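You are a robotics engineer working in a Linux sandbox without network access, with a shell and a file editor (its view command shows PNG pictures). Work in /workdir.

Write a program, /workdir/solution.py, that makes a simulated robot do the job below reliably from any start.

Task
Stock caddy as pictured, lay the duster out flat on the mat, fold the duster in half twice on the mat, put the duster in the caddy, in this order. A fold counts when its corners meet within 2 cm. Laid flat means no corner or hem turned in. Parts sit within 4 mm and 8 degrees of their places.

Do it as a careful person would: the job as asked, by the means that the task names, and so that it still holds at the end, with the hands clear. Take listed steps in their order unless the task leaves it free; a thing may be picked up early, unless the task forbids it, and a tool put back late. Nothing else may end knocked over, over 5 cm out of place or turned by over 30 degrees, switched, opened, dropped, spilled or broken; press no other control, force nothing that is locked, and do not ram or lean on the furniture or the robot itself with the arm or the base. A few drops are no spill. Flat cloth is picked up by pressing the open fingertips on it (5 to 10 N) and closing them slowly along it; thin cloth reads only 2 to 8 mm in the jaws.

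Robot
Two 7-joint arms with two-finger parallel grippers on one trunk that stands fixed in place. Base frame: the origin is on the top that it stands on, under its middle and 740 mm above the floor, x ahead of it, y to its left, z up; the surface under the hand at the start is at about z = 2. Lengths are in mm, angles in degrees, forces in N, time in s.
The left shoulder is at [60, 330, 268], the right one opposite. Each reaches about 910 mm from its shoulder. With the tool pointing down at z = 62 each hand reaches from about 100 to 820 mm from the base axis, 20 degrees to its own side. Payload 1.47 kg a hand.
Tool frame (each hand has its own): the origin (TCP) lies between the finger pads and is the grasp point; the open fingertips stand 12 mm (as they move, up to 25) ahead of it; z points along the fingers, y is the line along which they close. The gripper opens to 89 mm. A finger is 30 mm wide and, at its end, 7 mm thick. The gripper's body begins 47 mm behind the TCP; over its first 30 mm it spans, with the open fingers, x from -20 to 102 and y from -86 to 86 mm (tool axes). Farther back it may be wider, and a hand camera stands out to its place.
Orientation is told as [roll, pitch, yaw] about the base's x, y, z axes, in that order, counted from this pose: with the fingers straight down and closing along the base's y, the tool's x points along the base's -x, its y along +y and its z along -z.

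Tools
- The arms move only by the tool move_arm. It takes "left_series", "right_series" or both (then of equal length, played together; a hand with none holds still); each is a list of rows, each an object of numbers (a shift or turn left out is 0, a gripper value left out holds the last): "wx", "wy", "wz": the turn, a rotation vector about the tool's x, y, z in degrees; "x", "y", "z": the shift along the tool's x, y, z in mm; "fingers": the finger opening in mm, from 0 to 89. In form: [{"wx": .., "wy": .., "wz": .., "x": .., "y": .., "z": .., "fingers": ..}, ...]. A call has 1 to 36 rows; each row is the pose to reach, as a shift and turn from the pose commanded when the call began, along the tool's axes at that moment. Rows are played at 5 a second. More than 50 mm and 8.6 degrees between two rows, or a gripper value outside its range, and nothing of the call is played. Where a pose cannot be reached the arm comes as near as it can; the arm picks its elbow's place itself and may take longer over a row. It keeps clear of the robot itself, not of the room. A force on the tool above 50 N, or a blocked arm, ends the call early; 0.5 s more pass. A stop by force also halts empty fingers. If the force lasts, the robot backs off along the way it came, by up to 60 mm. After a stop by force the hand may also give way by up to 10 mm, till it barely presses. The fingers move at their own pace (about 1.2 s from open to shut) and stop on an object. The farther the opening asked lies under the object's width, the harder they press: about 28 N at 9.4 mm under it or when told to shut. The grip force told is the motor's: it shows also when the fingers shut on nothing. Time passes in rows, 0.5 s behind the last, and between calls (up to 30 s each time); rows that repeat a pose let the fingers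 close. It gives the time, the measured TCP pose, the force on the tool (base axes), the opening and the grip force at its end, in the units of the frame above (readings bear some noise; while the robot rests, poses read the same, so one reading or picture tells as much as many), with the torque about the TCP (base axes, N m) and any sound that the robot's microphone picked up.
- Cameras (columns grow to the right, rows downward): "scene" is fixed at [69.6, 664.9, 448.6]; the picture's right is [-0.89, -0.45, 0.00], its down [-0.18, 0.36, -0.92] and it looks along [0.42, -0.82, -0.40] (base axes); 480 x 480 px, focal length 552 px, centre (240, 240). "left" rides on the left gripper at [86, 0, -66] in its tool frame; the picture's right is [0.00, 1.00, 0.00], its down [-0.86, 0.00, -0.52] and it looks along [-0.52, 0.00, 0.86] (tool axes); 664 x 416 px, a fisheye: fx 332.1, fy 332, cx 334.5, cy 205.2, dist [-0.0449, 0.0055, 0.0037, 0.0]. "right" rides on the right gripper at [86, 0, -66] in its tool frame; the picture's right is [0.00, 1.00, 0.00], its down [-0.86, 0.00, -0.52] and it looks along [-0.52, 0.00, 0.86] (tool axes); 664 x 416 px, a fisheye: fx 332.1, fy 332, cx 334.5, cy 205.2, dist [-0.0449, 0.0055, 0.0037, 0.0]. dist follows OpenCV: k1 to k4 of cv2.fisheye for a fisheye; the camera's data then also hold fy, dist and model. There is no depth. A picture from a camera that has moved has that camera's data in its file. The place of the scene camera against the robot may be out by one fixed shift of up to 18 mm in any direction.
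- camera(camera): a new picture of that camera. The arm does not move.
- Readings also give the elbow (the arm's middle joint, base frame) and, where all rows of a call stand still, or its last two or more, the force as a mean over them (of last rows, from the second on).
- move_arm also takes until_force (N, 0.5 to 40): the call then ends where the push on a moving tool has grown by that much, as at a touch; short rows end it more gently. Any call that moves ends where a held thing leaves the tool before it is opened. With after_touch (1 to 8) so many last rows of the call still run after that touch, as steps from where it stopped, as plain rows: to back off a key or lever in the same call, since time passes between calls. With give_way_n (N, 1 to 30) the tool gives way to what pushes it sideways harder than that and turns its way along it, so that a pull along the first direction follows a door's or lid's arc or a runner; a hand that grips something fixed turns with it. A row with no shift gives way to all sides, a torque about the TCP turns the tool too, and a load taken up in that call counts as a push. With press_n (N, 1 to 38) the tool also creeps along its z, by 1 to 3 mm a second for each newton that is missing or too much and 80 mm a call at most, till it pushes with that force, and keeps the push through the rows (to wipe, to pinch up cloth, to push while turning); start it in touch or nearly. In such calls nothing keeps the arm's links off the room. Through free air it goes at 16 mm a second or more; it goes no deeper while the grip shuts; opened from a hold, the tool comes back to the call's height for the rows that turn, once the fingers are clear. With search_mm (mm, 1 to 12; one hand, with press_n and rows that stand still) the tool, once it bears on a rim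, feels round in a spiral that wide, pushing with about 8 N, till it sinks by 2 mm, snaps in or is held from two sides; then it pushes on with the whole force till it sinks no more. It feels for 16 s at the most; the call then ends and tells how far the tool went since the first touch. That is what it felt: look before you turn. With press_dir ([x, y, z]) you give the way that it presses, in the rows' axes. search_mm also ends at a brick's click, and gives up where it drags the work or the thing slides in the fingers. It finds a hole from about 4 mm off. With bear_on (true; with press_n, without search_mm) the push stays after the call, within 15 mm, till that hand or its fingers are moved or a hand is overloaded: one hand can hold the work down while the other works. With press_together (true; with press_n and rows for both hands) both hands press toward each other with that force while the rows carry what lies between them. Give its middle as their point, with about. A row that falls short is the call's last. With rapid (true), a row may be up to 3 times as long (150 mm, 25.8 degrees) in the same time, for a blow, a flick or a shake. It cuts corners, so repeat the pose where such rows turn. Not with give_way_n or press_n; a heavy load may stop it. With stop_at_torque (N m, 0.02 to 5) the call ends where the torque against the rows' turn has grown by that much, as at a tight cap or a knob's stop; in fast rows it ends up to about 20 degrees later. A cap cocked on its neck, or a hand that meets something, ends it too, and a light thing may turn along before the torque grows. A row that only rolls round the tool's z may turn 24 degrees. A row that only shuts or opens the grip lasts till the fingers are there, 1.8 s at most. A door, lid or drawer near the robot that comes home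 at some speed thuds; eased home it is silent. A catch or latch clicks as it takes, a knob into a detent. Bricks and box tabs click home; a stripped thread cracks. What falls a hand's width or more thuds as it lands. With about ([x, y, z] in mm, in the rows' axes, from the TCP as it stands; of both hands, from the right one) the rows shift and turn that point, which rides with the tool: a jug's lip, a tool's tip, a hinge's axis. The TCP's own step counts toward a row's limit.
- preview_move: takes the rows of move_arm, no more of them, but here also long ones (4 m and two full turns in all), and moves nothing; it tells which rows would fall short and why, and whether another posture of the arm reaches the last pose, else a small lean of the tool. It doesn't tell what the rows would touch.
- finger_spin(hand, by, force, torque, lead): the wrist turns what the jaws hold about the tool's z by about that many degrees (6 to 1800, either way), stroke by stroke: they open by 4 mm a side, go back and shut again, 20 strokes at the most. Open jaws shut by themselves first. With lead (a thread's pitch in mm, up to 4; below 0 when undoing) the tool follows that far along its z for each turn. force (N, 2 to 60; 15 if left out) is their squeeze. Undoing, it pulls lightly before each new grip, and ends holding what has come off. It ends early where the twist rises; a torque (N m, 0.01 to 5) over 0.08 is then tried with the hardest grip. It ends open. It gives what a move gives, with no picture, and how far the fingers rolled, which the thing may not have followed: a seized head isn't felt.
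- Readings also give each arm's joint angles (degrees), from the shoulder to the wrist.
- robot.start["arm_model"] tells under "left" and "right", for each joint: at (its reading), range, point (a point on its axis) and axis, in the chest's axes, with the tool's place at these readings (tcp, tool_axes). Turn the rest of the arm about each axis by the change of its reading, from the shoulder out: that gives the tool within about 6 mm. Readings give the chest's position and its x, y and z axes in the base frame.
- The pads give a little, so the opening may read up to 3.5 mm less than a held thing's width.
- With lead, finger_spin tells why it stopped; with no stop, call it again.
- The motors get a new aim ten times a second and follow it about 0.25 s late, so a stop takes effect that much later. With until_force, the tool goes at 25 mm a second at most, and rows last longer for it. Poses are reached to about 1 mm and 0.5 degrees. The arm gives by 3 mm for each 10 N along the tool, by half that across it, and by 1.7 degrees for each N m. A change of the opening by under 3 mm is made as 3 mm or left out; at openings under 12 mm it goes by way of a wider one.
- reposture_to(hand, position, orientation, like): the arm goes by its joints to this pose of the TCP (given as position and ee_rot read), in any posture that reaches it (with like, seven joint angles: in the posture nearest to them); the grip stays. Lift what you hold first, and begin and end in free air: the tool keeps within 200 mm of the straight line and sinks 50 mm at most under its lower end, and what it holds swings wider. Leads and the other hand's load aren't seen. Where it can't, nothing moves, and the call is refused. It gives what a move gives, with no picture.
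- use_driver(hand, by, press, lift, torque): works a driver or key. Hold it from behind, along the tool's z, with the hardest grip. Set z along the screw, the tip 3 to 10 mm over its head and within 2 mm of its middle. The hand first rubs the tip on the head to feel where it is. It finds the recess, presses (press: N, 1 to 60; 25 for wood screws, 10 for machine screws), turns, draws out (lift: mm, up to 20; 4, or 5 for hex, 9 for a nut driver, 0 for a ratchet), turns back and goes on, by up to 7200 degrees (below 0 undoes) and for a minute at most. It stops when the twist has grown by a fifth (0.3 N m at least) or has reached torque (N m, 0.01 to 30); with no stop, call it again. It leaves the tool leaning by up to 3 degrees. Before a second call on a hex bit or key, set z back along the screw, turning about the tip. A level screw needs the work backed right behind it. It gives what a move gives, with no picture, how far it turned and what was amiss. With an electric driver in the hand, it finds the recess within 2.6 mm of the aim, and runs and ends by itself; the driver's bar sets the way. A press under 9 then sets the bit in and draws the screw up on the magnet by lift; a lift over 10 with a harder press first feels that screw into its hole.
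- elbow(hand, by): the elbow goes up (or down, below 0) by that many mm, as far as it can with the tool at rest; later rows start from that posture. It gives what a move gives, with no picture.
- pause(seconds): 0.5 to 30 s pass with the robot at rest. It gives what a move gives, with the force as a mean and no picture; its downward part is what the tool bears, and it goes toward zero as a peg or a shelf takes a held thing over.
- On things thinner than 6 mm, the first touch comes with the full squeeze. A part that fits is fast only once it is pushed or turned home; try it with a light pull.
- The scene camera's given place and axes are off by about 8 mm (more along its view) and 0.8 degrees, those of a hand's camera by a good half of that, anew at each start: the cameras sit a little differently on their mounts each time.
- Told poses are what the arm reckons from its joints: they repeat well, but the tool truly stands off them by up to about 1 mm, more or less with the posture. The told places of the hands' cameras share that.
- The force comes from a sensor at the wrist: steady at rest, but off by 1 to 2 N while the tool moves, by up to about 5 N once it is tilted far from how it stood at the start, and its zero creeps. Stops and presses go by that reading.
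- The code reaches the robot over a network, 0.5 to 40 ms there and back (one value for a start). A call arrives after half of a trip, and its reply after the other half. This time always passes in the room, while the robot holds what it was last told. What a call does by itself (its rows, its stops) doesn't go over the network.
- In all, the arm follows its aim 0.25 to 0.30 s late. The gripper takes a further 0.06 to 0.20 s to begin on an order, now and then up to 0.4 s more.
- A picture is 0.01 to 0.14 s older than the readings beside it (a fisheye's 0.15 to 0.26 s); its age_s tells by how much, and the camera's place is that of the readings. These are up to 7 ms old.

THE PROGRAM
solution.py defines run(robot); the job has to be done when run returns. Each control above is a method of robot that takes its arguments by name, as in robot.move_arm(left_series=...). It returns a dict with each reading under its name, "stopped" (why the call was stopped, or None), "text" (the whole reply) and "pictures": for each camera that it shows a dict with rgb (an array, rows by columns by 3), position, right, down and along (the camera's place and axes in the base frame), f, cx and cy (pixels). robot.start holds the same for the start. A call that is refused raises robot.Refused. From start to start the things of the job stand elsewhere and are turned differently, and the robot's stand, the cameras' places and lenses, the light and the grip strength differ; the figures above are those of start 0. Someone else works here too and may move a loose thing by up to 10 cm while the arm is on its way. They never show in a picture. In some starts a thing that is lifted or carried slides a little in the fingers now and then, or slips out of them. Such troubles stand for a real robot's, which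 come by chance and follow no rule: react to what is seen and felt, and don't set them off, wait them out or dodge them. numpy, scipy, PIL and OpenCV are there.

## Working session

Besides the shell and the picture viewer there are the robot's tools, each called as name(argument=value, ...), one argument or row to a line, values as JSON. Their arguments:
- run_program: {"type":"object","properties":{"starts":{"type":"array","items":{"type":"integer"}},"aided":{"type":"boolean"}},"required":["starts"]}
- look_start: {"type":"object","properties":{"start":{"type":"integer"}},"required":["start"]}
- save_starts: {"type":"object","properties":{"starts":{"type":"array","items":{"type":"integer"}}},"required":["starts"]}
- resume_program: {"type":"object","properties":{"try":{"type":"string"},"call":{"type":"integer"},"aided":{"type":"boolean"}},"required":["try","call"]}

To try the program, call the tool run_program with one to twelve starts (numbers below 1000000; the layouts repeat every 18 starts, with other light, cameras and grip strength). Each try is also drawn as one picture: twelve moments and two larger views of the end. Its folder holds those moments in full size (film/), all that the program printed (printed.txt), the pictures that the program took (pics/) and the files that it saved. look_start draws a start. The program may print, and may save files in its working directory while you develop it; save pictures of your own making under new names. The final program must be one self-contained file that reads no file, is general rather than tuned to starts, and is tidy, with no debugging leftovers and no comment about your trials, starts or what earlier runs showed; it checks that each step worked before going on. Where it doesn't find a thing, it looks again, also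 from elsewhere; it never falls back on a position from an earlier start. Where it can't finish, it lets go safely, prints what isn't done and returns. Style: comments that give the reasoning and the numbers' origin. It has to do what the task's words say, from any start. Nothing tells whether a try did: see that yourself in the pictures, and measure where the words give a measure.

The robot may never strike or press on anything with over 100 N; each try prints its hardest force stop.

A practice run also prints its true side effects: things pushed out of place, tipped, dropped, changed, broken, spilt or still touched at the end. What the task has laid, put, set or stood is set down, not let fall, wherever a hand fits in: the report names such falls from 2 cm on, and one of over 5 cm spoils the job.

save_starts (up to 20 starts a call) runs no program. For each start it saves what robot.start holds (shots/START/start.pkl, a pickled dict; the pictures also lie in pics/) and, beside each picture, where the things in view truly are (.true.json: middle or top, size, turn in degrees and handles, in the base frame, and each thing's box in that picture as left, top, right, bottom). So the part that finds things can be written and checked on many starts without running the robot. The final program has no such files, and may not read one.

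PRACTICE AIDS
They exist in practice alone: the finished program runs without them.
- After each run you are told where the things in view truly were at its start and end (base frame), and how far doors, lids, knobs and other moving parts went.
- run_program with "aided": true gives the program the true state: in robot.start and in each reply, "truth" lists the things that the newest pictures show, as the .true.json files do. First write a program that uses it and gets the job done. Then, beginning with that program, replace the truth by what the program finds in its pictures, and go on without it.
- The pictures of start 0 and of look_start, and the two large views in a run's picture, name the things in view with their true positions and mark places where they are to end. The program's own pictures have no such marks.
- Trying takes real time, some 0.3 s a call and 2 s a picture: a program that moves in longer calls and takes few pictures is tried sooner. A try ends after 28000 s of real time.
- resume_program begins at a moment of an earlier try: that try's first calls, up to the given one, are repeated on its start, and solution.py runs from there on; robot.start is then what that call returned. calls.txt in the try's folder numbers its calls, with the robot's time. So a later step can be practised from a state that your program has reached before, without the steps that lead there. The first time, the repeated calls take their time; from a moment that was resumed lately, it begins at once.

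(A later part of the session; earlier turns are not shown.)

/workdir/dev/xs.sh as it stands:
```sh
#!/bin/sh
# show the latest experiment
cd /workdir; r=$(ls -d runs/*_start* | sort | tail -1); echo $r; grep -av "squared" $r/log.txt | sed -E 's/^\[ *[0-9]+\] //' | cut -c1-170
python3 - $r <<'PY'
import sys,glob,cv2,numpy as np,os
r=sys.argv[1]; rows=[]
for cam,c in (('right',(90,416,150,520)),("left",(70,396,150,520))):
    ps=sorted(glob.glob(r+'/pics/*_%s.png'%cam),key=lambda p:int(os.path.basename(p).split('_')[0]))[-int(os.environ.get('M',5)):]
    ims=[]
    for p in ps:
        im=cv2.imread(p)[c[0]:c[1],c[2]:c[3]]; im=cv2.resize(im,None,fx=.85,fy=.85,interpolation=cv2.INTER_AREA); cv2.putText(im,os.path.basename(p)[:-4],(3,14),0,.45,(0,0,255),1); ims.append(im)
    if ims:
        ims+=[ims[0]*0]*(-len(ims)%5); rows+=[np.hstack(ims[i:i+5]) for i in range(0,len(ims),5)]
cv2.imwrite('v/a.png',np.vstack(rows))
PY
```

```bash
cd /workdir; cat dev/p7_*.py dev/p8_*.py
```

```text
# ---------------------------------------------------------------------------------------------
# Seeing the duster
# ---------------------------------------------------------------------------------------------

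SIDE = 274.0     # the duster is square; this is how it measures in a picture, lying flat
CLOTH_Z = 3.0    # the height of its outline where it lies flat
STRIP = 13.85    # it kinks in straight strips this wide, twenty to a side

# A corner of the outline: its two hems leave it `ahead` (counterclockwise) and `behind`, the cloth ends
# `blunt` mm short of where they meet, and `flaw` is small where it looks like one of the cloth's own.
Corner = namedtuple("Corner", "point index ahead behind blunt flaw")


def duster_mask(view):
    return view.colour((36, 60), sat=(0.42, 1.0), val=(0.08, 9.0))


def find_duster(view):
    """The middle of the largest yellow patch on the table, or None."""
    found = patches(TABLE.draw(view, duster_mask(view), 15.0) > 0.5, 4000 / TABLE.cell ** 2)
    return TABLE.points[found[0]].mean(0) if found else None


class Sheet:
    """The duster as a view from above shows it: its outline and its corners."""

    def __init__(self, view, middle, z=CLOTH_Z):
        self.view = view
        self.grid = grid = Grid(middle - 300, middle + 300, 1.0)
        rgb = grid.draw(view, view.rgb, z)
        near = ndimage.binary_dilation(patches(grid.draw(view, duster_mask(view), z) > 0.5, 1)[0], iterations=4)
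        # Red less blue, as a share of both, is 0.5 on the cloth in light and shade, and 0 on the table.
        yellow = ndimage.gaussian_filter((rgb[..., 0] - rgb[..., 2]) / (rgb[..., 0] + rgb[..., 2] + 0.02), 0.8)
        self.mask = ndimage.binary_fill_holes(patches(near & (yellow > 0.45 * np.median(yellow[near])), 1)[0])
        self.share = float(self.mask.sum()) / SIDE ** 2
        self.hidden = float(np.interp(self.share, (0.9, 0.97), (1, 0)))  # how likely more than a tip is out of sight
        self.middle = grid.points[self.mask].mean(0)
        self.depth = ndimage.distance_transform_edt(self.mask)
        self.outline = self.evenly(grid.outline(self.mask))
        outward = -leftward(self.along(np.arange(len(self.outline)), 4))
        self.whole = view.sees(at_height(self.outline + 6 * outward, z)).mean() > 0.98
        # The smallest rectangle round it; of its four turns, the one nearest to the robot's own.
        centre, _, angle = cv2.minAreaRect(self.outline.astype(np.float32))
        self.box = Frame(*centre, wrap(angle, period=90))
        self.size = np.ptp(self.box.local(self.outline), axis=0)
        # What sticks out along its diagonals: far right, far left, near left and near right.
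        self.quad = np.array([self.outline[np.argmax(self.outline @ bearing(self.box.angle + diagonal))]
                              for diagonal in (-45, 45, 135, 225)])
        # Hem 0 is the far one; the left, the near and the right one follow.
        self.hems = np.linalg.norm(np.roll(self.quad, -1, axis=0) - self.quad, axis=1)
        # How far each of these falls short of the rectangle's corner, along both sides together.
        self.blunt = (self.size - np.abs(2 * self.box.local(self.quad))).sum(1) / 2
        self.corners = self.find_corners()
        self.sharp = [any(c.flaw < 2.3 and c.blunt < 9 and dist(c.point, tip) < 14 for c in self.corners)
                      for tip in self.quad]

    @staticmethod
    def evenly(points):
        """A closed outline, smoothed, counterclockwise and with a point every mm."""
        points = ndimage.gaussian_filter1d(points, 1.2, axis=0, mode="wrap")
        if np.sum(leftward(points) * np.roll(points, -1, 0)) < 0:
            points = points[::-1]
        points = np.vstack([points, points[:1]])
        way = np.concatenate([[0], np.cumsum(np.linalg.norm(np.diff(points, axis=0), axis=1))])
        return np.column_stack([np.interp(np.arange(0, way[-1], 1.0), way, points[:, k]) for k in range(2)])

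    def at(self, index):
        return self.outline[np.asarray(index, int) % len(self.outline)]

    def along(self, index, span=8):
        return unit(self.at(np.add(index, span)) - self.at(np.subtract(index, span)))

    def inside(self, point, inset):
        """The place nearest to a point that lies so far inside the outline."""
        deep = self.grid.points[self.depth >= min(inset, self.depth.max())]
        return deep[np.argmin(np.linalg.norm(deep - point, axis=1))]

    def share_beyond(self, point, direction):
        """How much of the cloth's area shows beyond a point, in that direction."""
        return float(np.sum((self.grid.points[self.mask][::16] - point) @ direction > 0)) * 16 / SIDE ** 2

    def tips(self):
        """Where the outline sticks out: the corners of its hull."""
        hull = cv2.convexHull(self.outline.astype(np.float32))
        return cv2.approxPolyDP(hull, 6.0, True)[:, 0].astype(float)

    def bends(self, span):
        """By how much the outline turns left at each of its points, from `span` before it to `span` after."""
        index = np.arange(len(self.outline))
        before, after = self.along(index - span, span - 1), self.along(index + span, span - 1)
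        bend = np.degrees(np.arctan2(np.sum(leftward(before) * after, 1), np.sum(before * after, 1)))
        return ndimage.gaussian_filter1d(bend, span / 3.5, mode="wrap")

    def line(self, first, last):
        """The line through a stretch of outline: a point, the direction and how far the stretch strays."""
        points = self.at(np.arange(min(first, last), max(first, last)))
        middle = points.mean(0)
        direction = np.linalg.svd(points - middle, full_matrices=False)[2][0]
        direction *= np.sign(direction @ (self.at(last) - self.at(first)))
        return middle, direction, float(np.std((points - middle) @ leftward(direction)))

    def find_corners(self):
        """The outline's convex bends, best first: sharp ones, and at a coarser scale those with a curled tip."""
        found = []
        for span, near, far, tip, penalty in ((7, 5, 32, 2.0, 0.0), (24, 24, 70, 17.0, 0.8)):
            bend = self.bends(span)
            for k in np.flatnonzero((bend > 45) & (bend == ndimage.maximum_filter1d(bend, 4 * span, mode="wrap"))):
                (a, u, stray_a), (b, v, stray_b) = self.line(k + near, k + far), self.line(k - near, k - far)
                angle = np.degrees(np.arccos(np.clip(u @ v, -1, 1)))
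                if 40 < angle < 135:
                    point = a + u * np.linalg.solve(np.column_stack([u, -v]), b - a)[0]
                    blunt = np.linalg.norm(self.at(np.arange(k - near - 3, k + near + 4)) - point, axis=1).min()
                    flaw = abs(angle - 90) / 12 + max(blunt - tip, 0) / 1.5 + max(stray_a, stray_b) + penalty
                    found.append(Corner(point, int(k), u, v, float(blunt), float(flaw)))
        corners = []
        for corner in sorted(found, key=lambda corner: corner.flaw):
            if all(dist(corner.point, better.point) > 28 for better in corners):
                corners.append(corner)
        return corners

    def is_flat(self):
        """Whether it shows all of its square. The least that can be turned in, one strip or a corner cut that
        far back, shortens a side or blunts a corner; a ridge leaves a notch in the outline."""
        notch = (self.size / 2 - np.abs(self.box.local(self.outline))).min(1)
        self.dbg=(self.hems.round(),self.blunt.round(),notch.max().round(1),''.join('.S'[int(v)] for v in self.sharp))  #DBG
        square = self.hems.min() > SIDE - 16 and self.blunt.max() < 16 and notch.max() < 12
        return self.whole and square and all(self.sharp)


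# ---------------------------------------------------------------------------------------------
# Handling the duster
# ---------------------------------------------------------------------------------------------

PINCH = 30.0        # the opening from which a pleat is pinched up beside a hem
WIDE_PINCH = 41.0   # from this one, three strips wide, the two strips nearest to the middle rise
PINCH_FORCE = 8.0   # within the 5 to 10 N advised
PIN_FORCE = 5.0     # one fingertip holds the cloth down with this while the other moves
LIGHT_FORCE = 3.0   # enough for the fingertips to take the cloth along
INSET = 22.0        # this far inside a hem, both open fingertips stand on the cloth
SIDES = {"left": 1, "right": -1}
CLEAR_Z = 110.0     # an empty hand passes over the duster at this height
FIRM_PLEAT = 1.55   # a pleat reads 2 mm in the jaws; what reads less is a bare edge, and slips


def tips_at(point, z, yaw, lean=(0.0, 0.0)):
    """The pose that has the shut fingertips at height z over a point."""
    pose = Pose(at_height(point, z), yaw, lean)
    return pose.moved(-tip_reach(0) * pose.axes[:, 2])


def touching(point, yaw, lean=(0.0, 0.0)):
    """The pose that has the fingertips on the cloth; leaning, they stand on one end of their 30 mm edge."""
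    pose = tips_at(point, CLOTH_Z, yaw, lean)
    return pose.moved(15 * pose.axes[:, 0] * np.clip(10 * pose.axes[2, 0], -1, 1))


def closing(opening):
    """The openings, 3 mm apart, by which fingertips on the cloth gather a whole number of strips from each side.

    Gathering more would raise the next strip on one side only, and the pleat would be off its line.
    """
    end = opening % (2 * STRIP)
    if end < 12:
        return [*np.arange(opening - 3, 11, -3), 6.0, 0.0, 0.0, 0.0]
    return [*np.linspace(opening, end, int(opening - end) // 3 + 1)[1:], end, end, end]


def finger_rows(opening, openings, still=0):
    """Rows that slide the fingers over the cloth; `still` is the side of the tool's y whose finger stays put.

    The tool follows fingertips that draw back as they open. The tiny shifts make the rows timed; plain ones
    would move the fingers at full speed.
    """
    return [{"fingers": float(f), "y": still * float(opening - f) / 2,
             "z": max(tip_reach(opening) - tip_reach(f), 0.0) + 0.01 * k} for k, f in enumerate(openings)]


def middle_of(station):
    return np.mean([pose.position[:2] for pose in station.values()], axis=0)


class ClothHands:
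    """The moves that all work on the duster is made of. A station is a pose for each hand that takes part."""

    def __init__(self, bench):
        self.bench, self.arms = bench, bench.arms

    def leeway(self, stations, opening=PINCH):
        """How far a series of stations stays from the arms' limits, the furniture and the other arm."""
        arms, margins = self.arms, []
        # A hand that holds the cloth can't unwind its wrist on the way.
        wound = {h: arms.unwound(h, pose).yaw - pose.yaw for h, pose in stations[0].items()}
        between = [{h: a[h].toward(b[h], share) for h in a} for a, b in zip(stations, stations[1:])
                   for share in np.linspace(0, 1, 2 + int(dist(middle_of(a), middle_of(b)) // 25))[1:-1]]
        for station in stations + between:
            margins.append(arms.gap(**{h: station.get(h, self.bench.parking(h)) for h in HANDS}))
            for hand, pose in station.items():
                points = hand_points(pose, opening)
                margins += [arms.ease(hand, pose), self.bench.room(points), self.bench.caddy_room(points),
                            WRIST_RANGE - abs(pose.yaw + wound[hand] - arms.mid_yaw(hand, pose.position))]
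            if min(margins) < 0:
                break
        return min(margins)

    def best(self, plans, opening=PINCH):
        """Of (merit, stations, plan), the plan of most merit that the arms have room for, or None.

        Checking the room takes time, so `stations` is a function that gives them. 20 mm of room is plenty.
        """
        most, chosen = -np.inf, None
        for merit, stations, plan in sorted(plans, key=lambda plan: -plan[0]):
            if merit > most and (room := self.leeway(stations(), opening)) > 0:
                if merit - max(20 - room, 0) / 10 > most:
                    most, chosen = merit - max(20 - room, 0) / 10, plan
        return chosen

    def viewpoint(self, hand, eye):
        """The pose for a view from `eye`, or from near it, that is clear of all else and needs least turning."""
        options = []
        for aside in ((0, 0, 0), (70, 0, 0), (70, -70, 0), (70, 70, 0), (140, 0, 0), (140, -100, 0)):
            for yaw in range(0, 360, 15):
                # With this tilt what lies under the camera shows above the picture's middle, clear of the fingers.
                tilt = 23.0 + np.degrees(bearing(yaw) @ aside[:2] / eye[2])
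                pose = self.arms.unwound(hand, camera_pose(eye + aside, yaw, tilt))
                options.append((abs(pose.yaw - self.arms.aim[hand].yaw) + 3 * np.linalg.norm(aside)
                                + 30 * max(30 - self.leeway([{hand: pose}], OPEN), 0), pose))
        return min(options, key=lambda option: option[0])[1]

    def look(self, middle, height=430.0, z=CLOTH_Z):
        """The duster, seen from straight above; where it isn't, the mat and the table beside it are tried."""
        places = [self.bench.mat.world(place) for place in ((0, 0), (0, 350), (-60, -300), (200, 400))]
        sheet = None
        for _ in range(3 + len(places)):
            hand = "left" if middle[1] > -260 and self.arms.radius("left", middle) > 260 else "right"
            self.bench.park(other(hand))
            self.bench.move(hand, self.viewpoint(hand, at_height(middle, height)), CLEAR_Z, fingers=OPEN)
            view = self.bench.look(hand)
            found = find_duster(view)
            if found is not None:
                sheet = Sheet(view, found, z)
                if dist(sheet.middle, middle[:2]) < (100 if sheet.whole else 15):
                    break
                middle = sheet.middle
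            elif places:
                middle, height = places.pop(0), 480.0
        if not sheet:
            raise Trouble("the duster was not found")
        pw(self.arms,'LOOK %.2f'%sheet.share)  #DBG
        log('   ',sheet.is_flat(),*sheet.dbg,np.array(sheet.box).round(),sheet.size.round(),[round(c.flaw,1) for c in sheet.corners if c.flaw<5])  #DBG
        return sheet

    def approach(self, station, opening, holding):
        """Bring the hands down until their fingertips touch the cloth; gives the torques felt before that."""
        arms = self.arms
        if not holding:
            for hand in set(HANDS) - set(station):
                self.bench.park(hand)
            # Each hand may stand where the other has to go; then one clears out first.
            if len(station) == 2 and max(arms.gap(**{h: station[h].at_z(CLEAR_Z)}) for h in HANDS) < 60:
                self.bench.park("left")
        for hand in sorted(station, key=lambda h: -arms.gap(**{h: station[h]})):
            self.bench.move(hand, station[hand].at_z(CLEAR_Z), CLEAR_Z, fingers=opening)
            arms.square_up(hand)
        arms.go_both({h: [pose.moved(UP * 45)] for h, pose in station.items()})
        arms.call("pause", seconds=0.5)
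        idle = {h: arms.torque(h) for h in station}
        for hand, pose in station.items():
            arms.follow({hand: [pose.moved(UP * -8)]}, step=5.0, until_force=2.5)
        return idle

    def pinch(self, station, opening=PINCH, holding=()):
        """Press the open fingertips on the cloth and close them along it; gives the hands that stayed empty."""
        arms = self.arms
        self.level(self.approach(station, opening, holding), opening)
        arms.press(dict.fromkeys(station, finger_rows(opening, closing(opening))), PINCH_FORCE)
        self.shut(station)
        return [hand for hand in station if not self.holds(hand, FIRM_PLEAT)]

    def shut(self, hands):
        """Take the push off the fingertips, so that they drag no more cloth along, and shut them on the pleat."""
        arms = self.arms
        o=[arms.opening(h) for h in hands]  #DBG
        arms.follow({h: [arms.aim[h].moved(UP * 2)] for h in hands})
        arms.follow({h: [arms.aim[h].moved(UP * z) for z in (0, 0, 0, 2, 3)] for h in hands}, fingers=0)
        pw(arms,'pinched %s from %s'%([arms.opening(h) for h in hands],o))  #DBG

    def level(self, idle, opening):
        """Tilt the pressing hands till both fingertips bear.

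        A third of a degree lifts one of them off; across a step between layers it takes several degrees.
        """
        arms = self.arms
        tilts, steps, turned = (dict.fromkeys(idle, value) for value in (0.0, 0.0, False))
        L=[]  #DBG
        for _ in range(6):
            arms.press({h: [{"wx": tilt}] * 3 for h, tilt in tilts.items()}, PINCH_FORCE)
            for h in idle:
                # The load's lever, as a share of the way from the middle to a fingertip.
                uneven = (arms.torque(h) - idle[h]) @ arms.aim[h].axes[:, 0] * 1000 / PINCH_FORCE / (opening / 2 + 3)
                L.append('%s%.1f'%(h[0],uneven))  #DBG
                tilts[h] = 0.0
                if abs(uneven) > 0.5:
                    turned[h] |= uneven * steps[h] < 0
                    size = np.clip(abs(steps[h]) * (0.5 if turned[h] else 2.0), 0.35, 2.0)
                    tilts[h] = steps[h] = float(size * np.sign(uneven))
            if not any(tilts.values()):
                break
        log('  level',*L)  #DBG

    def holds(self, hand, least=0.9):
        return self.arms.opening(hand) > least

    def carry(self, stations, step=28.0):
        self.arms.go_both({h: [station[h] for station in stations] for h in stations[0]}, step=step)
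        if not all(self.holds(hand) for hand in stations[0]):
            raise Trouble("the duster slipped out")

    def rise(self, hands):
        self.arms.go_both({h: [self.arms.aim[h].at_z(max(CLEAR_Z, self.arms.aim[h].position[2]))] for h in hands})

    def release(self, hands, opening=40.0):
        """Open the fingers lightly pressed on the cloth, which spreads the pleat out again."""
        self.arms.press(dict.fromkeys(hands, [{"fingers": f} for f in (0.0, 0.0, opening)]), LIGHT_FORCE)
        pw(self.arms,'released')  #DBG
        self.rise(hands)

    def tauten(self, most):
        """Draw the hands apart, by `most` at most, until the cloth between them is just taut; gives by how much."""
        arms = self.arms
        before = arms.aim["left"].position - arms.aim["right"].position
        along, gained = at_height(unit(before[:2]), 0.0), 0.0
        arms.call("pause", seconds=0.5)
        slack = (arms.force("right") - arms.force("left")) @ along / 2
        for _ in range(4):
            arms.follow({h: [arms.aim[h].moved(side * (most - gained) / 2 * along)] for h, side in SIDES.items()},
                        step=4.0, until_force=2.0)
            stopped = arms.stopped
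            arms.call("pause", seconds=0.5)
            gained = (arms.aim["left"].position - arms.aim["right"].position - before) @ along
            tension = (arms.force("right") - arms.force("left")) @ along / 2 - slack
            log('  taut %.0f + %.0f of %.0f tension %.1f (%.1f)'%(before@along,gained,most,tension,slack),bool(stopped))  #DBG
            # The sensor errs by as much while the tool moves, so only a pull that lasts at rest counts.
            if tension > 0.6 or not stopped:
                break
        # The two arms give by 0.3 mm for each newton.
        return gained - 2.0 - 0.6 * tension

    def set_down(self):
        """After a mishap: lay down whatever still hangs from a hand, and let go of it there."""
        arms = self.arms
        for hand in sorted(HANDS, key=lambda h: arms.opening(h) < 20 and self.holds(h)):
            now = arms.aim[hand]
            if arms.opening(hand) < 20 and self.holds(hand) and now.position[2] > 60:
                ends = [tips_at(now.position[:2] + reach * bearing(way), 15.0, now.yaw)
                        for reach in (0.8 * now.position[2], 0.4 * now.position[2], 0.0) for way in range(0, 360, 30)]
                if arms.opening(other(hand)) > 20:
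                    with suppress(Trouble):
                        self.bench.park(other(hand))
                arms.follow({hand: [next((end for end in ends if self.leeway([{hand: end}]) > 15), ends[-1])]})
            arms.set_fingers([hand], max(arms.opening(hand) // 1, 40.0))
            arms.follow({hand: [arms.aim[hand].at_z(max(CLEAR_Z, arms.aim[hand].position[2]))]})

    def slide(self, start, end):
        """Press the shut fingertips on the cloth and draw it over the table, from one station to another."""
        arms = self.arms
        self.approach(start, 0.0, ())
        arms.press({h: [{"z": 0.0}] * 2 for h in start}, LIGHT_FORCE)
        shifts = {h: end[h].position - start[h].position for h in start}
        count = min(int(max(map(np.linalg.norm, shifts.values())) // 12) + 1, 35)
        shares = [*np.arange(1, count + 1) / count, 1.0]
        arms.press({h: arms.rows(h, [arms.aim[h].moved(shifts[h] * share) for share in shares]) for h in start},
                   LIGHT_FORCE)
        pw(arms,'slid %s %s'%(arms.stopped,[arms.force(h) for h in start]))  #DBG
        self.rise(start)
```

```bash
cd /workdir; cat dev/p9_*.py dev/p0_*.py
```

```text
# ---------------------------------------------------------------------------------------------
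# Opening the duster
# ---------------------------------------------------------------------------------------------

TRAIL_LEAN = 20.0   # the fingers point back along cloth that they draw, so it isn't kinked at their tips
HEM_SPAN = SIDE - 2 * INSET
FLAP = 13.0         # a hem pinched at the inset hangs this far out of the jaws
HANG_Z = 335.0      # held beside two corners, the cloth hangs 245 mm down; held anyhow, up to this much
HANG_AT = np.array([335.0, 90.0])  # here it can be turned round clear of the leaflet and the arms
TO_MAT = -90        # the course from the free part of the table to the mat

# A place to pinch, the corner of the outline that it lies in if there is a clean one, and what it promises.
Hold = namedtuple("Hold", "point tip corner merit")


class Pair(namedtuple("Pair", "middle heading span splay twists")):
    """Two hands on one line of the cloth, which runs with that heading from the right hand to the left one.

    They lean apart by `splay` to make room for their wrists; `twists` are their yaws less the heading.
    """

    def hands(self, lean):
        along = bearing(self.heading)
        return {h: (self.middle + side * self.span / 2 * along, self.heading + self.twists[h],
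                    np.add(lean, lean_toward(-side * along, self.splay))) for h, side in SIDES.items()}

    def touching(self, lean=(0.0, 0.0)):
        return {h: touching(*place) for h, place in self.hands(lean).items()}

    def at(self, z, shift=(0.0, 0.0), lean=(0.0, 0.0)):
        return {h: tips_at(point + shift, z, yaw, tilt) for h, (point, yaw, tilt) in self.hands(lean).items()}

    def lifted(self):
        """The pair as it is carried: with some slack, and less the 15 mm a side that splayed fingers stand inward."""
        return self._replace(span=0.95 * (self.span - 30 * (self.splay > 0)))


def twist_choices():
    """A hand pinches the same pleat with its camera on either side."""
    return [dict(zip(HANDS, halves)) for halves in product((0.0, 180.0), repeat=2)]


class Opener(ClothHands):
    """Opens the heap.

    Hung taut from two places and drawn down over the table, the cloth shows its own corners at the tail end.
    Hung from two of those, it lies open.
    """

    def __init__(self, bench):
        super().__init__(bench)
        self.tail = None         # the direction in which the part that hung lowest was laid
        self.sound_head = False  # whether the hem opposite is known to have nothing turned in
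        self.chance = np.random.default_rng(0)  # breaks ties, so that a hold that fails isn't tried for ever

    def take(self, station, inward):
        """Pinch the cloth up; a hand that stays empty tries again, wider and farther inside."""
        empty = self.pinch(station)
        if empty:
            self.release(empty)
            again = {h: station[h].moved(at_height(4 * unit(inward - station[h].position[:2]), 0.0)) for h in empty}
            self.pinch(again, WIDE_PINCH, holding=set(station) - set(empty))
        if not all(self.holds(hand, FIRM_PLEAT) for hand in station):
            raise Trouble("the fingers came up empty")

    def holds_on(self, sheet):
        corners = [corner for corner in sheet.corners if corner.flaw < 3.0]
        places = [(corner.point, corner) for corner in corners]
        places += [(tip, None) for tip in sheet.tips() if all(dist(tip, corner.point) > 30 for corner in corners)]
        for tip, corner in places:
            merit = 0.3 * self.chance.random()
            if corner:
                # A blunt corner of the open duster is turned in, and a pinch there would keep it so.
                merit += max(0.8 * min(3.5 - corner.flaw, 2.5) - 1.2 * (corner.blunt > 9 and sheet.share > 0.8), 0)
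            if self.tail is not None:
                way = sheet.outline @ self.tail
                merit += 2.0 * sheet.hidden * (tip @ self.tail - way.min()) / np.ptp(way)
            yield Hold(sheet.inside(tip, INSET), tip, corner, merit)

    def trail_plans(self, sheet, holds):
        """Ways to hang the duster from one hand and draw it away from the robot, beside the leaflet."""
        back = lean_toward((-1, 0), TRAIL_LEAN)

        def stations(hand, grip, quarter, far, lane):
            yaw = wrap(180 + quarter, self.arms.mid_yaw(hand, np.array([350, lane])))
            return [{hand: pose} for pose in (
                grip, grip.at_z(150), tips_at((180, lane), 375, yaw, back), tips_at((190, lane), 330, yaw, back),
                tips_at((far - 70, lane), 35, yaw, back / 2), tips_at((far, lane), 8, yaw))]

        for hold in holds:
            # In a heap no corner looks clean; what sticks out farthest is most likely one.
            merit = dist(hold.tip, sheet.middle) / 20 + hold.merit / 4 + hold.point[0] / 80
            inward = heading(sheet.middle - hold.point)
            for hand, quarter, lean, far, aside in product(HANDS, (0, 180), (0, 14, -14), (560, 510), (0, 50)):
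                grip = touching(hold.point, inward + quarter, lean_toward(bearing(inward), lean))
                lane = max(self.bench.mat.y + self.bench.leaflet[1] + 60, 70) + aside
                plan = partial(stations, hand, self.arms.unwound(hand, grip), quarter, far, lane)
                yield merit + far / 100 - aside / 100 - abs(lean) / 20, plan, plan

    def trail(self, sheet, holds):
        plan = self.best(self.trail_plans(sheet, holds))
        if not plan:
            raise Trouble("no hand can get at the duster")
        stations = plan()
        log('TRAIL',[{h:(p.position.astype(int).tolist(),int(p.yaw)) for h,p in st.items()} for st in (stations[0],stations[-1])])  #DBG
        self.take(stations[0], sheet.middle)
        self.tail = None
        self.carry(stations[1:3])
        self.arms.call("pause", seconds=0.5)
        pw(self.arms,'hanging')  #DBG
        self.carry(stations[3:])
        self.release(stations[0])
        self.tail, self.sound_head = np.array([-1.0, 0.0]), False
        return middle_of(stations[-1]) + 110 * self.tail

    def lift_stations(self, pair, goal):
        """From the pinch up to where the duster hangs free, with its line turned to the heading `goal`."""
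        turn_by = wrap(goal - pair.heading)
        pair = pair._replace(heading=goal - turn_by)
        return [pair.touching(), pair.lifted().at(130.0), *(
            pair.lifted()._replace(heading=pair.heading + share * turn_by).at(
                130 + share * (HANG_Z - 130), share * (HANG_AT - pair.middle))
            for share in (1 / 3, 2 / 3, 1))]

    def pair_merit(self, sheet, first, second):
        """How likely two holds are the ends of a hem that has the cloth on its left."""
        span, outward = dist(first.point, second.point), -leftward(unit(second.point - first.point))
        # What lies right of the line ends up as a flap; where it reaches far, the line is likely a diagonal.
        flap = sheet.share_beyond(first.point + INSET * outward, outward)
        across = np.interp(((sheet.outline - first.point) @ outward).max(), (40, 65), (0, 1))
        too_long = max(dist(first.tip, second.tip) - SIDE - 4, span - HEM_SPAN - 18, 0)
        # Where most of the cloth shows, a short hem has an end turned in.
        too_short = max(SIDE - 10 - dist(first.tip, second.tip), 0) * (sheet.share > 0.75)
        if span < 88 or flap > min(0.35 * sheet.share, 0.2):
            return None
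        return (first.merit + second.merit + min(span, HEM_SPAN) / 60 - min(too_long / 8 + too_short / 10, 4)
                - 12 * flap - 2 * across)

    def pair_plans(self, sheet):
        """Ways to take the duster in both hands, with the course on which it is then laid."""
        for first, second in permutations(self.holds_on(sheet), 2):
            merit, line = self.pair_merit(sheet, first, second), second.point - first.point
            if merit is None:
                continue
            # A pleat runs along the hem where that shows, and else along the line.
            hems = first.corner and first.corner.ahead, second.corner and -second.corner.behind
            in_line = [hem is not None and hem @ unit(line) > 0.7 for hem in hems]
            slants = [wrap(heading(hem) - heading(line)) if fits else 0.0 for hem, fits in zip(hems, in_line)]
            # Hung from both ends of a hem it will come down open; so then it is laid toward the mat.
            whole_hem = all(in_line) and sheet.share > 0.6 and abs(dist(first.tip, second.tip) - SIDE + 10) < 22
            # A hem known to be sound outweighs the tail's: the mat's edge will turn out what is tucked in there.
            sound = self.sound_head and self.tail is not None and leftward(unit(line)) @ self.tail > 0.7
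            promise = 2 + (5.5 * sheet.hidden + 0.5) * (sound and sheet.share > 0.75)
            for way, halves, splay, to_mat in product((1, -1), twist_choices(), (0, 8, 16, 24), {False, whole_hem}):
                twists = {h: halves[h] + slant for h, slant in zip(("right", "left")[::way], slants)}
                pair = Pair(first.point + line / 2, heading(way * line), np.linalg.norm(line), splay, twists)
                course = TO_MAT if to_mat else 90 - 90 * way
                turn_by = abs(wrap(course + 90 * way - pair.heading))
                if turn_by < 125 and (not to_mat or self.can_lay_on_mat(way, halves["left"], halves["right"])):
                    # A camera between the hands leaves fewer ways to lay the cloth down.
                    cramped = 0.3 * ((halves["left"] == 0) + (halves["right"] != 0))
                    yield (merit + promise * to_mat - splay / 16 - turn_by / 200 - cramped,
                           partial(self.lift_stations, pair, course + 90 * way), (pair, way, course))

    @cache
    def can_lay_on_mat(self, way, *twists):
        pair = Pair(HANG_AT, TO_MAT + 90 * way, HEM_SPAN + 8, 0, dict(zip(HANDS, twists)))
        return bool(self.best(self.lay_plans(pair, TO_MAT)))

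    def lay_places(self, course):
        """Where a lay may end, with the merit of each place."""
        mat = self.bench.mat
        if course == TO_MAT:
            # A hem that lies on the table can't be drawn up the mat's edge, so it is put down beyond that.
            for x, over in product((20, 5, -10), (110, 85, 60, 160, 210)):
                yield x / 60 - abs(over - 110) / 100, mat.world((x, MAT_SIZE[1] / 2 - over))
        else:
            for x, y in product(range(200, 560, 30), mat.y + np.arange(160, 500, 35)):
                # Both hands get at all four corners if its middle comes to lie near (400, 80).
                if (astray := (x, y) - 115 * bearing(course) - (400, 80))[0] ** 2 < 80 ** 2:
                    yield -np.linalg.norm(astray * (2, 1)) / 150, np.array([x, y])

    def lay_plans(self, pair, course):
        """Ways to draw the hanging duster down over the table, with room for its tail."""
        forward = bearing(course)
        back, ahead = lean_toward(-forward, TRAIL_LEAN), lean_toward(forward, 15.0)

        def stations(laid, travel, lean):
            # It comes down as fast as the hands go forward, and is then drawn on for what way is left.
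            drop = min(travel - 25, 250 if abs(pair.span - HEM_SPAN) < 20 else 305)
            path = ((-travel, HANG_Z, lean * back), (5 - travel, drop, lean * back),
                    (drop - travel - 24, FLAP + 16, lean * back), (0, FLAP + 12, ahead),
                    # Dragged on, the flap would be turned in; so the hands come down backward, which turns it out.
                    (0, FLAP + 4, ahead), (-FLAP, 9, 0 * ahead))
            return [pair.at(HANG_Z), *(laid.at(z, x * forward, tilt) for x, z, tilt in path)]

        for (merit, end), travel, lean, splay in product(self.lay_places(course), (340, 310, 285), (1, 0),
                                                         {0, 16, pair.splay}):
            # The tail needs room, and so does the stretching of the hem afterward.
            area = [end + x * forward + side * (pair.span / 2 + wider) * leftward(forward)
                    for x, wider in ((25 - travel, 0), (75 * (course != TO_MAT), 45 * (course == 0)))
                    for side in (-1, 1)]
            if self.bench.room(at_height(area, 0.0)) > 0:
                plan = partial(stations, pair._replace(middle=end, splay=splay), travel, lean)
                yield merit + travel / 70 + lean / 3 - splay / 12, plan, plan

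    def lay(self, pair, way, course, sheet):
        stations = self.lift_stations(pair, course + 90 * way)
        log('PAIR way %d course %d span %.0f splay %d'%(way,course,pair.span,pair.splay),{h:(p.position[:2].astype(int).tolist(),int(p.yaw),near(self.arms,p.position)) for h,p in stations[0].items()})  #DBG
        self.take(stations[0], sheet.middle)
        self.tail = None
        self.carry(stations[1:])
        span = pair.lifted().span
        span += self.tauten(340.0 - span)
        pw(self.arms,'hanging')  #DBG
        # Now that the line is taut, the pleats run along it.
        twists = {h: 180.0 * np.round(twist / 180) for h, twist in pair.twists.items()}
        plan = self.best(self.lay_plans(Pair(HANG_AT, course + 90 * way, span, pair.splay, twists), course))
        if not plan:
            raise Trouble("there is no room to lay the duster down")
        stations = plan()
        log('  lay',[{h[0]:p.position.astype(int).tolist() for h,p in st.items()} for st in (stations[1],stations[-1])])  #DBG
        self.carry(stations[1:2])
        self.arms.call("pause", seconds=0.7)
        self.carry(stations[2:5])
        self.carry(stations[5:], step=6.0)
        # Two single pleats read under 3.4 mm, and between them a hem that is all there comes taut at its length.
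        self.sound_head = (course != TO_MAT and abs(span - HEM_SPAN) < 20
                           and max(map(self.arms.opening, HANDS)) < 3.4)
        self.release(HANDS)
        self.tail = -bearing(course)
        return middle_of(stations[-1]) + 100 * self.tail

    def open_further(self, sheet):
        """One step toward an open duster; gives about where it then lies. A heap is too small for two hands."""
        plan = self.best(self.pair_plans(sheet)) if self.tail is not None or sheet.share > 0.3 else None
        return self.lay(*plan, sheet) if plan else self.trail(sheet, self.holds_on(sheet))

    def unfold(self, sheet):
        """Taken by its edges, a folded duster would stay folded; so its top layer is lifted by the middle."""
        points = sheet.box.world(np.array([(0, 0), (0, 30), (0, -30), (30, 0), (-30, 0)]))
        return self.trail(sheet, [Hold(point, sheet.middle, None, 0.0) for point in points])


"""Stock the cleaning caddy, lay the duster flat, fold it twice and put it in the caddy.

Lengths are in mm, angles in degrees, forces in N, all in the base frame.
"""
from collections import Counter, namedtuple
from contextlib import suppress
from functools import cache, partial
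from itertools import permutations, product

import cv2
import numpy as np
from scipy import ndimage
from scipy.optimize import least_squares, minimize
from scipy.spatial.transform import Rotation

HANDS = ("left", "right")
UP = np.array([0.0, 0.0, 1.0])


class Trouble(Exception):
    """A step that did not work out."""


def other(hand):
    return "left" if hand == "right" else "right"


def unit(v):
    v = np.asarray(v, float)
    return v / (np.linalg.norm(v, axis=-1, keepdims=True) + 1e-12)


def dist(a, b):
    return float(np.linalg.norm(np.subtract(a, b)))


def heading(v):
    return float(np.degrees(np.arctan2(v[1], v[0])))


def bearing(angle):
    """The level unit vector with that heading."""
    return np.array([np.cos(np.radians(angle)), np.sin(np.radians(angle))])


def leftward(v):
    """A level vector turned by a quarter turn to the left."""
    v = np.asarray(v, float)
    return np.stack([-v[..., 1], v[..., 0]], -1)


def wrap(angle, about=0.0, period=360.0):
    return about + (angle - about + period / 2) % period - period / 2


def at_height(xy, z):
    xy = np.asarray(xy, float)[..., :2]
    return np.concatenate([xy, np.broadcast_to(z, xy.shape[:-1])[..., None]], -1)


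def turn(vector):
    """The rotation matrix of a rotation vector in degrees."""
    return Rotation.from_rotvec(np.asarray(vector, float), degrees=True).as_matrix()
```

```bash
cd /workdir; ls runs | tail -30; M=5 sh dev/xs.sh; sed -n 1,169p dev/p5_bench.py
```

```text
062_start1
062_start11
062_start13
062_start14
062_start15
062_start2
062_start3
062_start4
062_start5
062_start7
062_start8
062_start9
063_start11
064_start11
065_start11
066_start11
067_start11
068_start11
069_start11
070_start11
071_start11
072_start11
073_start11
074_start11
075_start11
076_start11
077_start11
078_start11
079_start11
080_start11
runs/080_start11
clock 13:05:48
start t 577 [[202,-138,7],[211,-137,7],[485,-134,6],[476,-137,4]] AB 274 DC 274 AD 9 BC 10 AC 283 BD 265 top 18 0.5 open 88.9 21.6
SWING (-1, -1, 15) [{'r': ([460, -14, 27], 0)}, {'r': ([222, -5, 37], -180)}]
pinched [2.5] from [13.0] t 604 [[202,-137,7],[211,-137,6],[481,-143,5],[471,-144,3]] AB 269 DC 270 AD 9 BC 10 AC 279 BD 260 top 19 0.49 open 88.9 2.5
let go t 616 [[197,-131,3],[209,-136,2],[201,-137,8],[202,-128,10]] AB 9 DC 10 AD 13 BC 9 AC 9 BD 13 top 19 0.27 open 88.9 21.6
LOOK 0.25 t 626 [[197,-131,3],[209,-136,2],[201,-137,8],[202,-128,10]] AB 9 DC 10 AD 13 BC 9 AC 9 BD 13 top 19 0.27 open 88.9 21.6
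    False [134. 132. 134. 133.] [5. 4. 3. 6.] 4.0 SSSS [270. -72.   0.] [137. 138.] [0.5, 0.5, 1.0, 1.3]
  PACK 2 [0. 1.] 0.981 [5. 4. 3. 6.] SPREAD 13 xy 13
STOW (1, -1, 15, 0, 14) [{'r': ([248, -18, 26], -179, array([-4.,  0.]))}, {'r': ([287, -475, 270], -359, array([0., 0.]))}, {'r': ([309, -535, 38], -359, array([15.,  0.
  level r-0.0
gathered T [-0.13  0.16 -0.02] t=645.3 right [249.2, -36.8, 27.4] [13.0, 0.3, -180.0] F [0.3, 2.3, 6.6] open 6.1 13.5 q [46, 8, 13, 143, -13, 39, 71] 
spine drop 3.8 t 647 [[196,-139,2],[208,-143,2],[200,-142,8],[200,-136,9]] AB 9 DC 10 AD 13 BC 6 AC 8 BD 13 top 45 0.22 open 88.9 5.0
lifted t 651 [[177,-87,157],[196,-77,142],[195,-96,151],[198,-95,154]] AB 23 DC 21 AD 26 BC 4 AC 21 BD 22 top 283 0.08 open 88.9 5.0
hung t 660 [[381,-388,55],[362,-395,42],[364,-376,54],[359,-379,55]] AB 24 DC 23 AD 24 BC 6 AC 21 BD 21 top 182 0.09 open 88.9 4.7
low t 663 [[379,-417,5],[359,-408,5],[366,-391,7],[363,-399,9]] AB 24 DC 18 AD 22 BC 9 AC 29 BD 11 top 65 0.22 open 88.9 4.7
let go t 667 [[382,-442,5],[358,-428,12],[372,-438,13],[369,-441,12]] AB 15 DC 17 AD 29 BC 4 AC 13 BD 17 top 34 0.27 open 88.9 22.0
LOOK 0.27 t 673 [[382,-442,5],[358,-428,12],[372,-438,13],[369,-441,12]] AB 15 DC 17 AD 29 BC 4 AC 13 BD 17 top 34 0.27 open 88.9 88.9
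    False [132. 143. 134. 130.] [ 6. 12. 11. 12.] 8.0 S.SS [ 297. -491.  -11.] [144. 145.] [0.6, 0.9, 1.0, 1.3]
  PACK 2 [7. 8.] 0.949 [ 6. 12. 11. 12.] SPREAD 29 xy 28
True
# ---------------------------------------------------------------------------------------------
# The workbench: looking round, and keeping clear of what stands there
# ---------------------------------------------------------------------------------------------

# The leaflet stands behind the mat and the wall behind that; figures in the mat's frame, measured
# in pictures, with 8 mm to spare.
LEAFLET_FOOT, LEAFLET_LEAN, LEAFLET_TOP, LEAFLET_WIDTH = 192.0, 0.5, 270.0, 436.0
WALL = 390.0
MAST_RADIUS, ARM_RADIUS = 85.0, 100.0  # with the distance that the robot keeps from itself
NEAREST, FARTHEST = 185.0, 700.0       # the reach from an arm's base with the fingers down
TRAVEL_Z = 300.0                       # a TCP this high has the whole hand above the leaflet
# Places and yaws from which the right camera sees the whole of its side of the table.
OVERVIEWS = (((380, -310, 520), -90), ((380, -400, 500), -100), ((420, -220, 520), -120))


def hand_points(pose, opening):
    """Points on the outside of a hand: fingers, linkage, body, camera and wrist."""
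    tip, half = tip_reach(opening), opening / 2
    slabs = [((-15, 0, 15), half, tip), ((-15, 0, 15), half + 8, tip), ((-15, 0, 15), half + 14, tip - 18),
             ((-18, 0, 18), half + 28, tip - 38), ((-20, 20), half + 42, -47), ((-42, 42), 55, -77),
             ((70, 102), 25, -47), ((115,), 25, -90), ((-45, 45), 35, -200)]
    local = np.array([[x, side * y, z] for xs, y, z in slabs for x in xs for side in (-1, 1)])
    return pose.position + local @ pose.axes.T


def room_from(points, item, foot, axis):
    """How far points are from an item, taken as a cylinder."""
    along = (points - foot) @ axis
    aside = np.linalg.norm(points - foot - along[:, None] * axis, axis=1) - item.width / 2
    return float(np.max([aside, along - item.height, -along], axis=0).min())


def find_leaflet(view, mat):
    """Between which y of the mat's frame the leaflet stands, by the two green caddies in its lower row."""
    z, y = np.meshgrid(np.arange(0.0, 140.0, 2.0), np.arange(-400.0, 350.0, 2.0), indexing="ij")
    face = at_height(mat.world(np.stack([LEAFLET_FOOT + 8 + LEAFLET_LEAN * z, y], -1)), z)
    places = sorted(y[patch].mean() for patch in patches(view.sample(caddy_mask(view), face) > 0.5, 700))
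    if len(places) != 2 or abs(places[1] - places[0] - 200) > 30:
        return -LEAFLET_WIDTH / 2 - 60, LEAFLET_WIDTH / 2 + 10  # anywhere behind the mat
    middle = places[1] - 102.0
    return middle - LEAFLET_WIDTH / 2, middle + LEAFLET_WIDTH / 2


class Bench:
    """What the robot knows of its workbench, and its means of looking at it."""

    def __init__(self, robot):
        self.arms = Arms(robot)
        self.mounts = {h: np.zeros(6) for h in HANDS}
        self.mat = self.caddy = self.leaflet = None

    def look(self, *hands):
        """New views. A picture is up to 0.26 s older than its pose, so the arms come to rest first."""
        self.arms.call("pause", seconds=0.5)
        views = [View(self.arms.robot.camera(camera=h)["pictures"][h], self.mounts[h], self.arms.opening(h))
                 for h in hands]
        return views[0] if len(views) == 1 else views

    def room(self, points):
        """How far points are from the wall, the leaflet, the mast and the arms' columns."""
        x, y = self.mat.local(points).T
        z = points[:, 2]
        leaflet = np.max([0.9 * (LEAFLET_FOOT + LEAFLET_LEAN * z - x), z - LEAFLET_TOP,
                          self.leaflet[0] - y, y - self.leaflet[1]], axis=0)
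        columns = [np.linalg.norm(points[:, :2] - base, axis=1) - ARM_RADIUS for base in self.arms.base.values()]
        return float(np.min([WALL - x, leaflet, np.linalg.norm(points[:, :2], axis=1) - MAST_RADIUS, *columns]))

    def caddy_room(self, points):
        """How far points are from the stocked caddy: from its walls, and from its row of items."""
        def outside(middle, size):
            return (np.abs(self.caddy.local(points) - middle) - np.divide(size, 2)).max(1)

        z = points[:, 2]
        walls = np.max([outside(CADDY_MIDDLE, CADDY_SIZE), -outside(TRAY_MIDDLE, TRAY_SIZE), z - CADDY_TOP], axis=0)
        items = np.maximum(outside((0, 0), (44, 215)), z - CADDY_FLOOR - max(item.height for item in ITEMS))
        return float(min(walls.min(), items.min()))

    def transit_height(self, hand, goal, least=160.0):
        """The lowest height from which the hand's way to a goal passes the leaflet."""
        now, goal = self.arms.aim[hand], self.arms.unwound(hand, goal)
        for height in np.arange(least, TRAVEL_Z + 30, 20.0):
            way = [now.toward(goal, share).at_z(height) for share in np.linspace(0, 1, 15)]
            room = [self.room(hand_points(pose, OPEN)) for pose in way]
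            if min(room) >= min(20.0, room[0], room[-1]):
                return height
        return TRAVEL_Z + 30

    def travel(self, hand, goal, height, **options):
        """Up to a height, across, and down to the goal; the way across bends round the arm's base."""
        arms = self.arms
        for last_try in (False, True):
            now = arms.aim[hand]
            start, end = (arms.drawn_in(hand, pose.at_z(max(height, pose.position[2])))
                          for pose in (now, arms.unwound(hand, goal)))
            half = start.toward(end, 0.5)
            short = min(280.0, max(arms.radius(hand, pose.position) for pose in (start, end))) - arms.radius(hand, half.position)
            half = half.moved(at_height(max(short, 0.0) * unit(half.position[:2] - arms.base[hand]), 0.0))
            # At full stretch the hand first rises as straight as it can, and comes down the same way.
            up, down = (arms.drawn_in(hand, low.at_z((low.position[2] + high.position[2]) / 2))
                        for low, high in ((now, start), (goal, end)))
            if arms.follow({hand: [up, start, half, end, down, goal]}, **options):
                return
            if arms.stopped or last_try:
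                raise Trouble(f"the {hand} hand did not arrive: {arms.stopped or 'out of reach'}")
            show(arms,hand,'SHORT of %s'%(goal,))  #DBG
            arms.square_up(hand, tolerance=5.0)

    def move(self, hand, goal, least=160.0, **options):
        self.travel(hand, goal, self.transit_height(hand, goal, least), **options)

    def parking(self, hand):
        """A pose out of the other hand's way."""
        side = 1 if hand == "left" else -1
        return Pose([360.0, 480.0 * side, TRAVEL_Z + 30], 150.0 * side)

    def park(self, hand):
        goal = self.parking(hand)
        if dist(self.arms.aim[hand].position, goal.position) > 10:
            self.travel(hand, goal._replace(yaw=self.arms.aim[hand].yaw) if self.arms.wrist(
                hand, goal.position, self.arms.aim[hand].yaw) < 140 else goal, 200.0)

    def relocate_caddy(self):
        """Find the caddy again by its outline, from above; it may have been moved, but hardly turned round."""
        for yaw, aside in ((-270, (0, 0)), (-180, (40, 100)), (-90, (40, -100))):
            eye = at_height(self.caddy.world(np.add(CADDY_MIDDLE, aside)), 400.0)
            goal = camera_pose(eye, yaw, 15.0)
            outward = unit(goal.position[:2] - self.arms.base["right"])
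            goal = goal.moved(at_height(outward * max(260 - self.arms.radius("right", goal.position), 0), 0.0))
            self.move("right", goal, TRAVEL_Z)
            view = self.look("right")
            caddy = caddy_by_outline(view, self.caddy)
            log('relocate',caddy and np.array(caddy)-self.caddy)  #DBG
            if caddy:
                self.caddy = caddy
                return view
        raise Trouble("the caddy was not found again")

    def relocate_leaflet(self):
        self.park("left")
        self.travel("right", camera_pose(*OVERVIEWS[0]), TRAVEL_Z, fingers=OPEN)
        self.leaflet = find_leaflet(self.look("right"), self.mat)

    def survey(self):
        """Find the mat and the caddy and calibrate both cameras; gives the left camera's views."""
        arms = self.arms
        arms.go_both({h: [arms.aim[h].at_z(max(arms.aim[h].position[2], TRAVEL_Z + 30))] for h in HANDS}, fingers=OPEN)
        mat = caddy = None
        for place, yaw in OVERVIEWS:
            arms.go_both({"left": [camera_pose((400, 150, 480), 90)], "right": [camera_pose(place, yaw)]})
            left, right = ([view] for view in self.look(*HANDS))
            mat, caddy = mat or find_mat(right[0]), caddy or find_caddy(right[0])
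            if mat and caddy:
                break
        else:
            raise Trouble("the mat and the caddy were not found")
        # Different yaws, heights and tilts separate the mount's six figures from one another.
        for yaw, tilt, height, aside in ((180, 20, 300, (60, 230)), (270, 8, 360, (20, 330)), (270, 25, 250, (0, 200))):
            holes = at_height(caddy.world((0, 0)), height - 30)
            over_holes = camera_pose(holes + at_height(bearing(-yaw) * (tilt - CAMERA_TILT) * 3, 0.0), -yaw, tilt)
            arms.go_both({"left": [camera_pose(at_height(mat.world(aside), height + 50), yaw, tilt)],
                          "right": [over_holes]})
            for views, view in zip((left, right), self.look(*HANDS)):
                views.append(view)
        self.mat, self.caddy = calibrate(self.mounts["right"], mat, right, caddy, right[1:])
        calibrate(self.mounts["left"], self.mat, left, self.caddy)  # by the mat alone
        self.leaflet = find_leaflet(right[0], self.mat)
        return left
```

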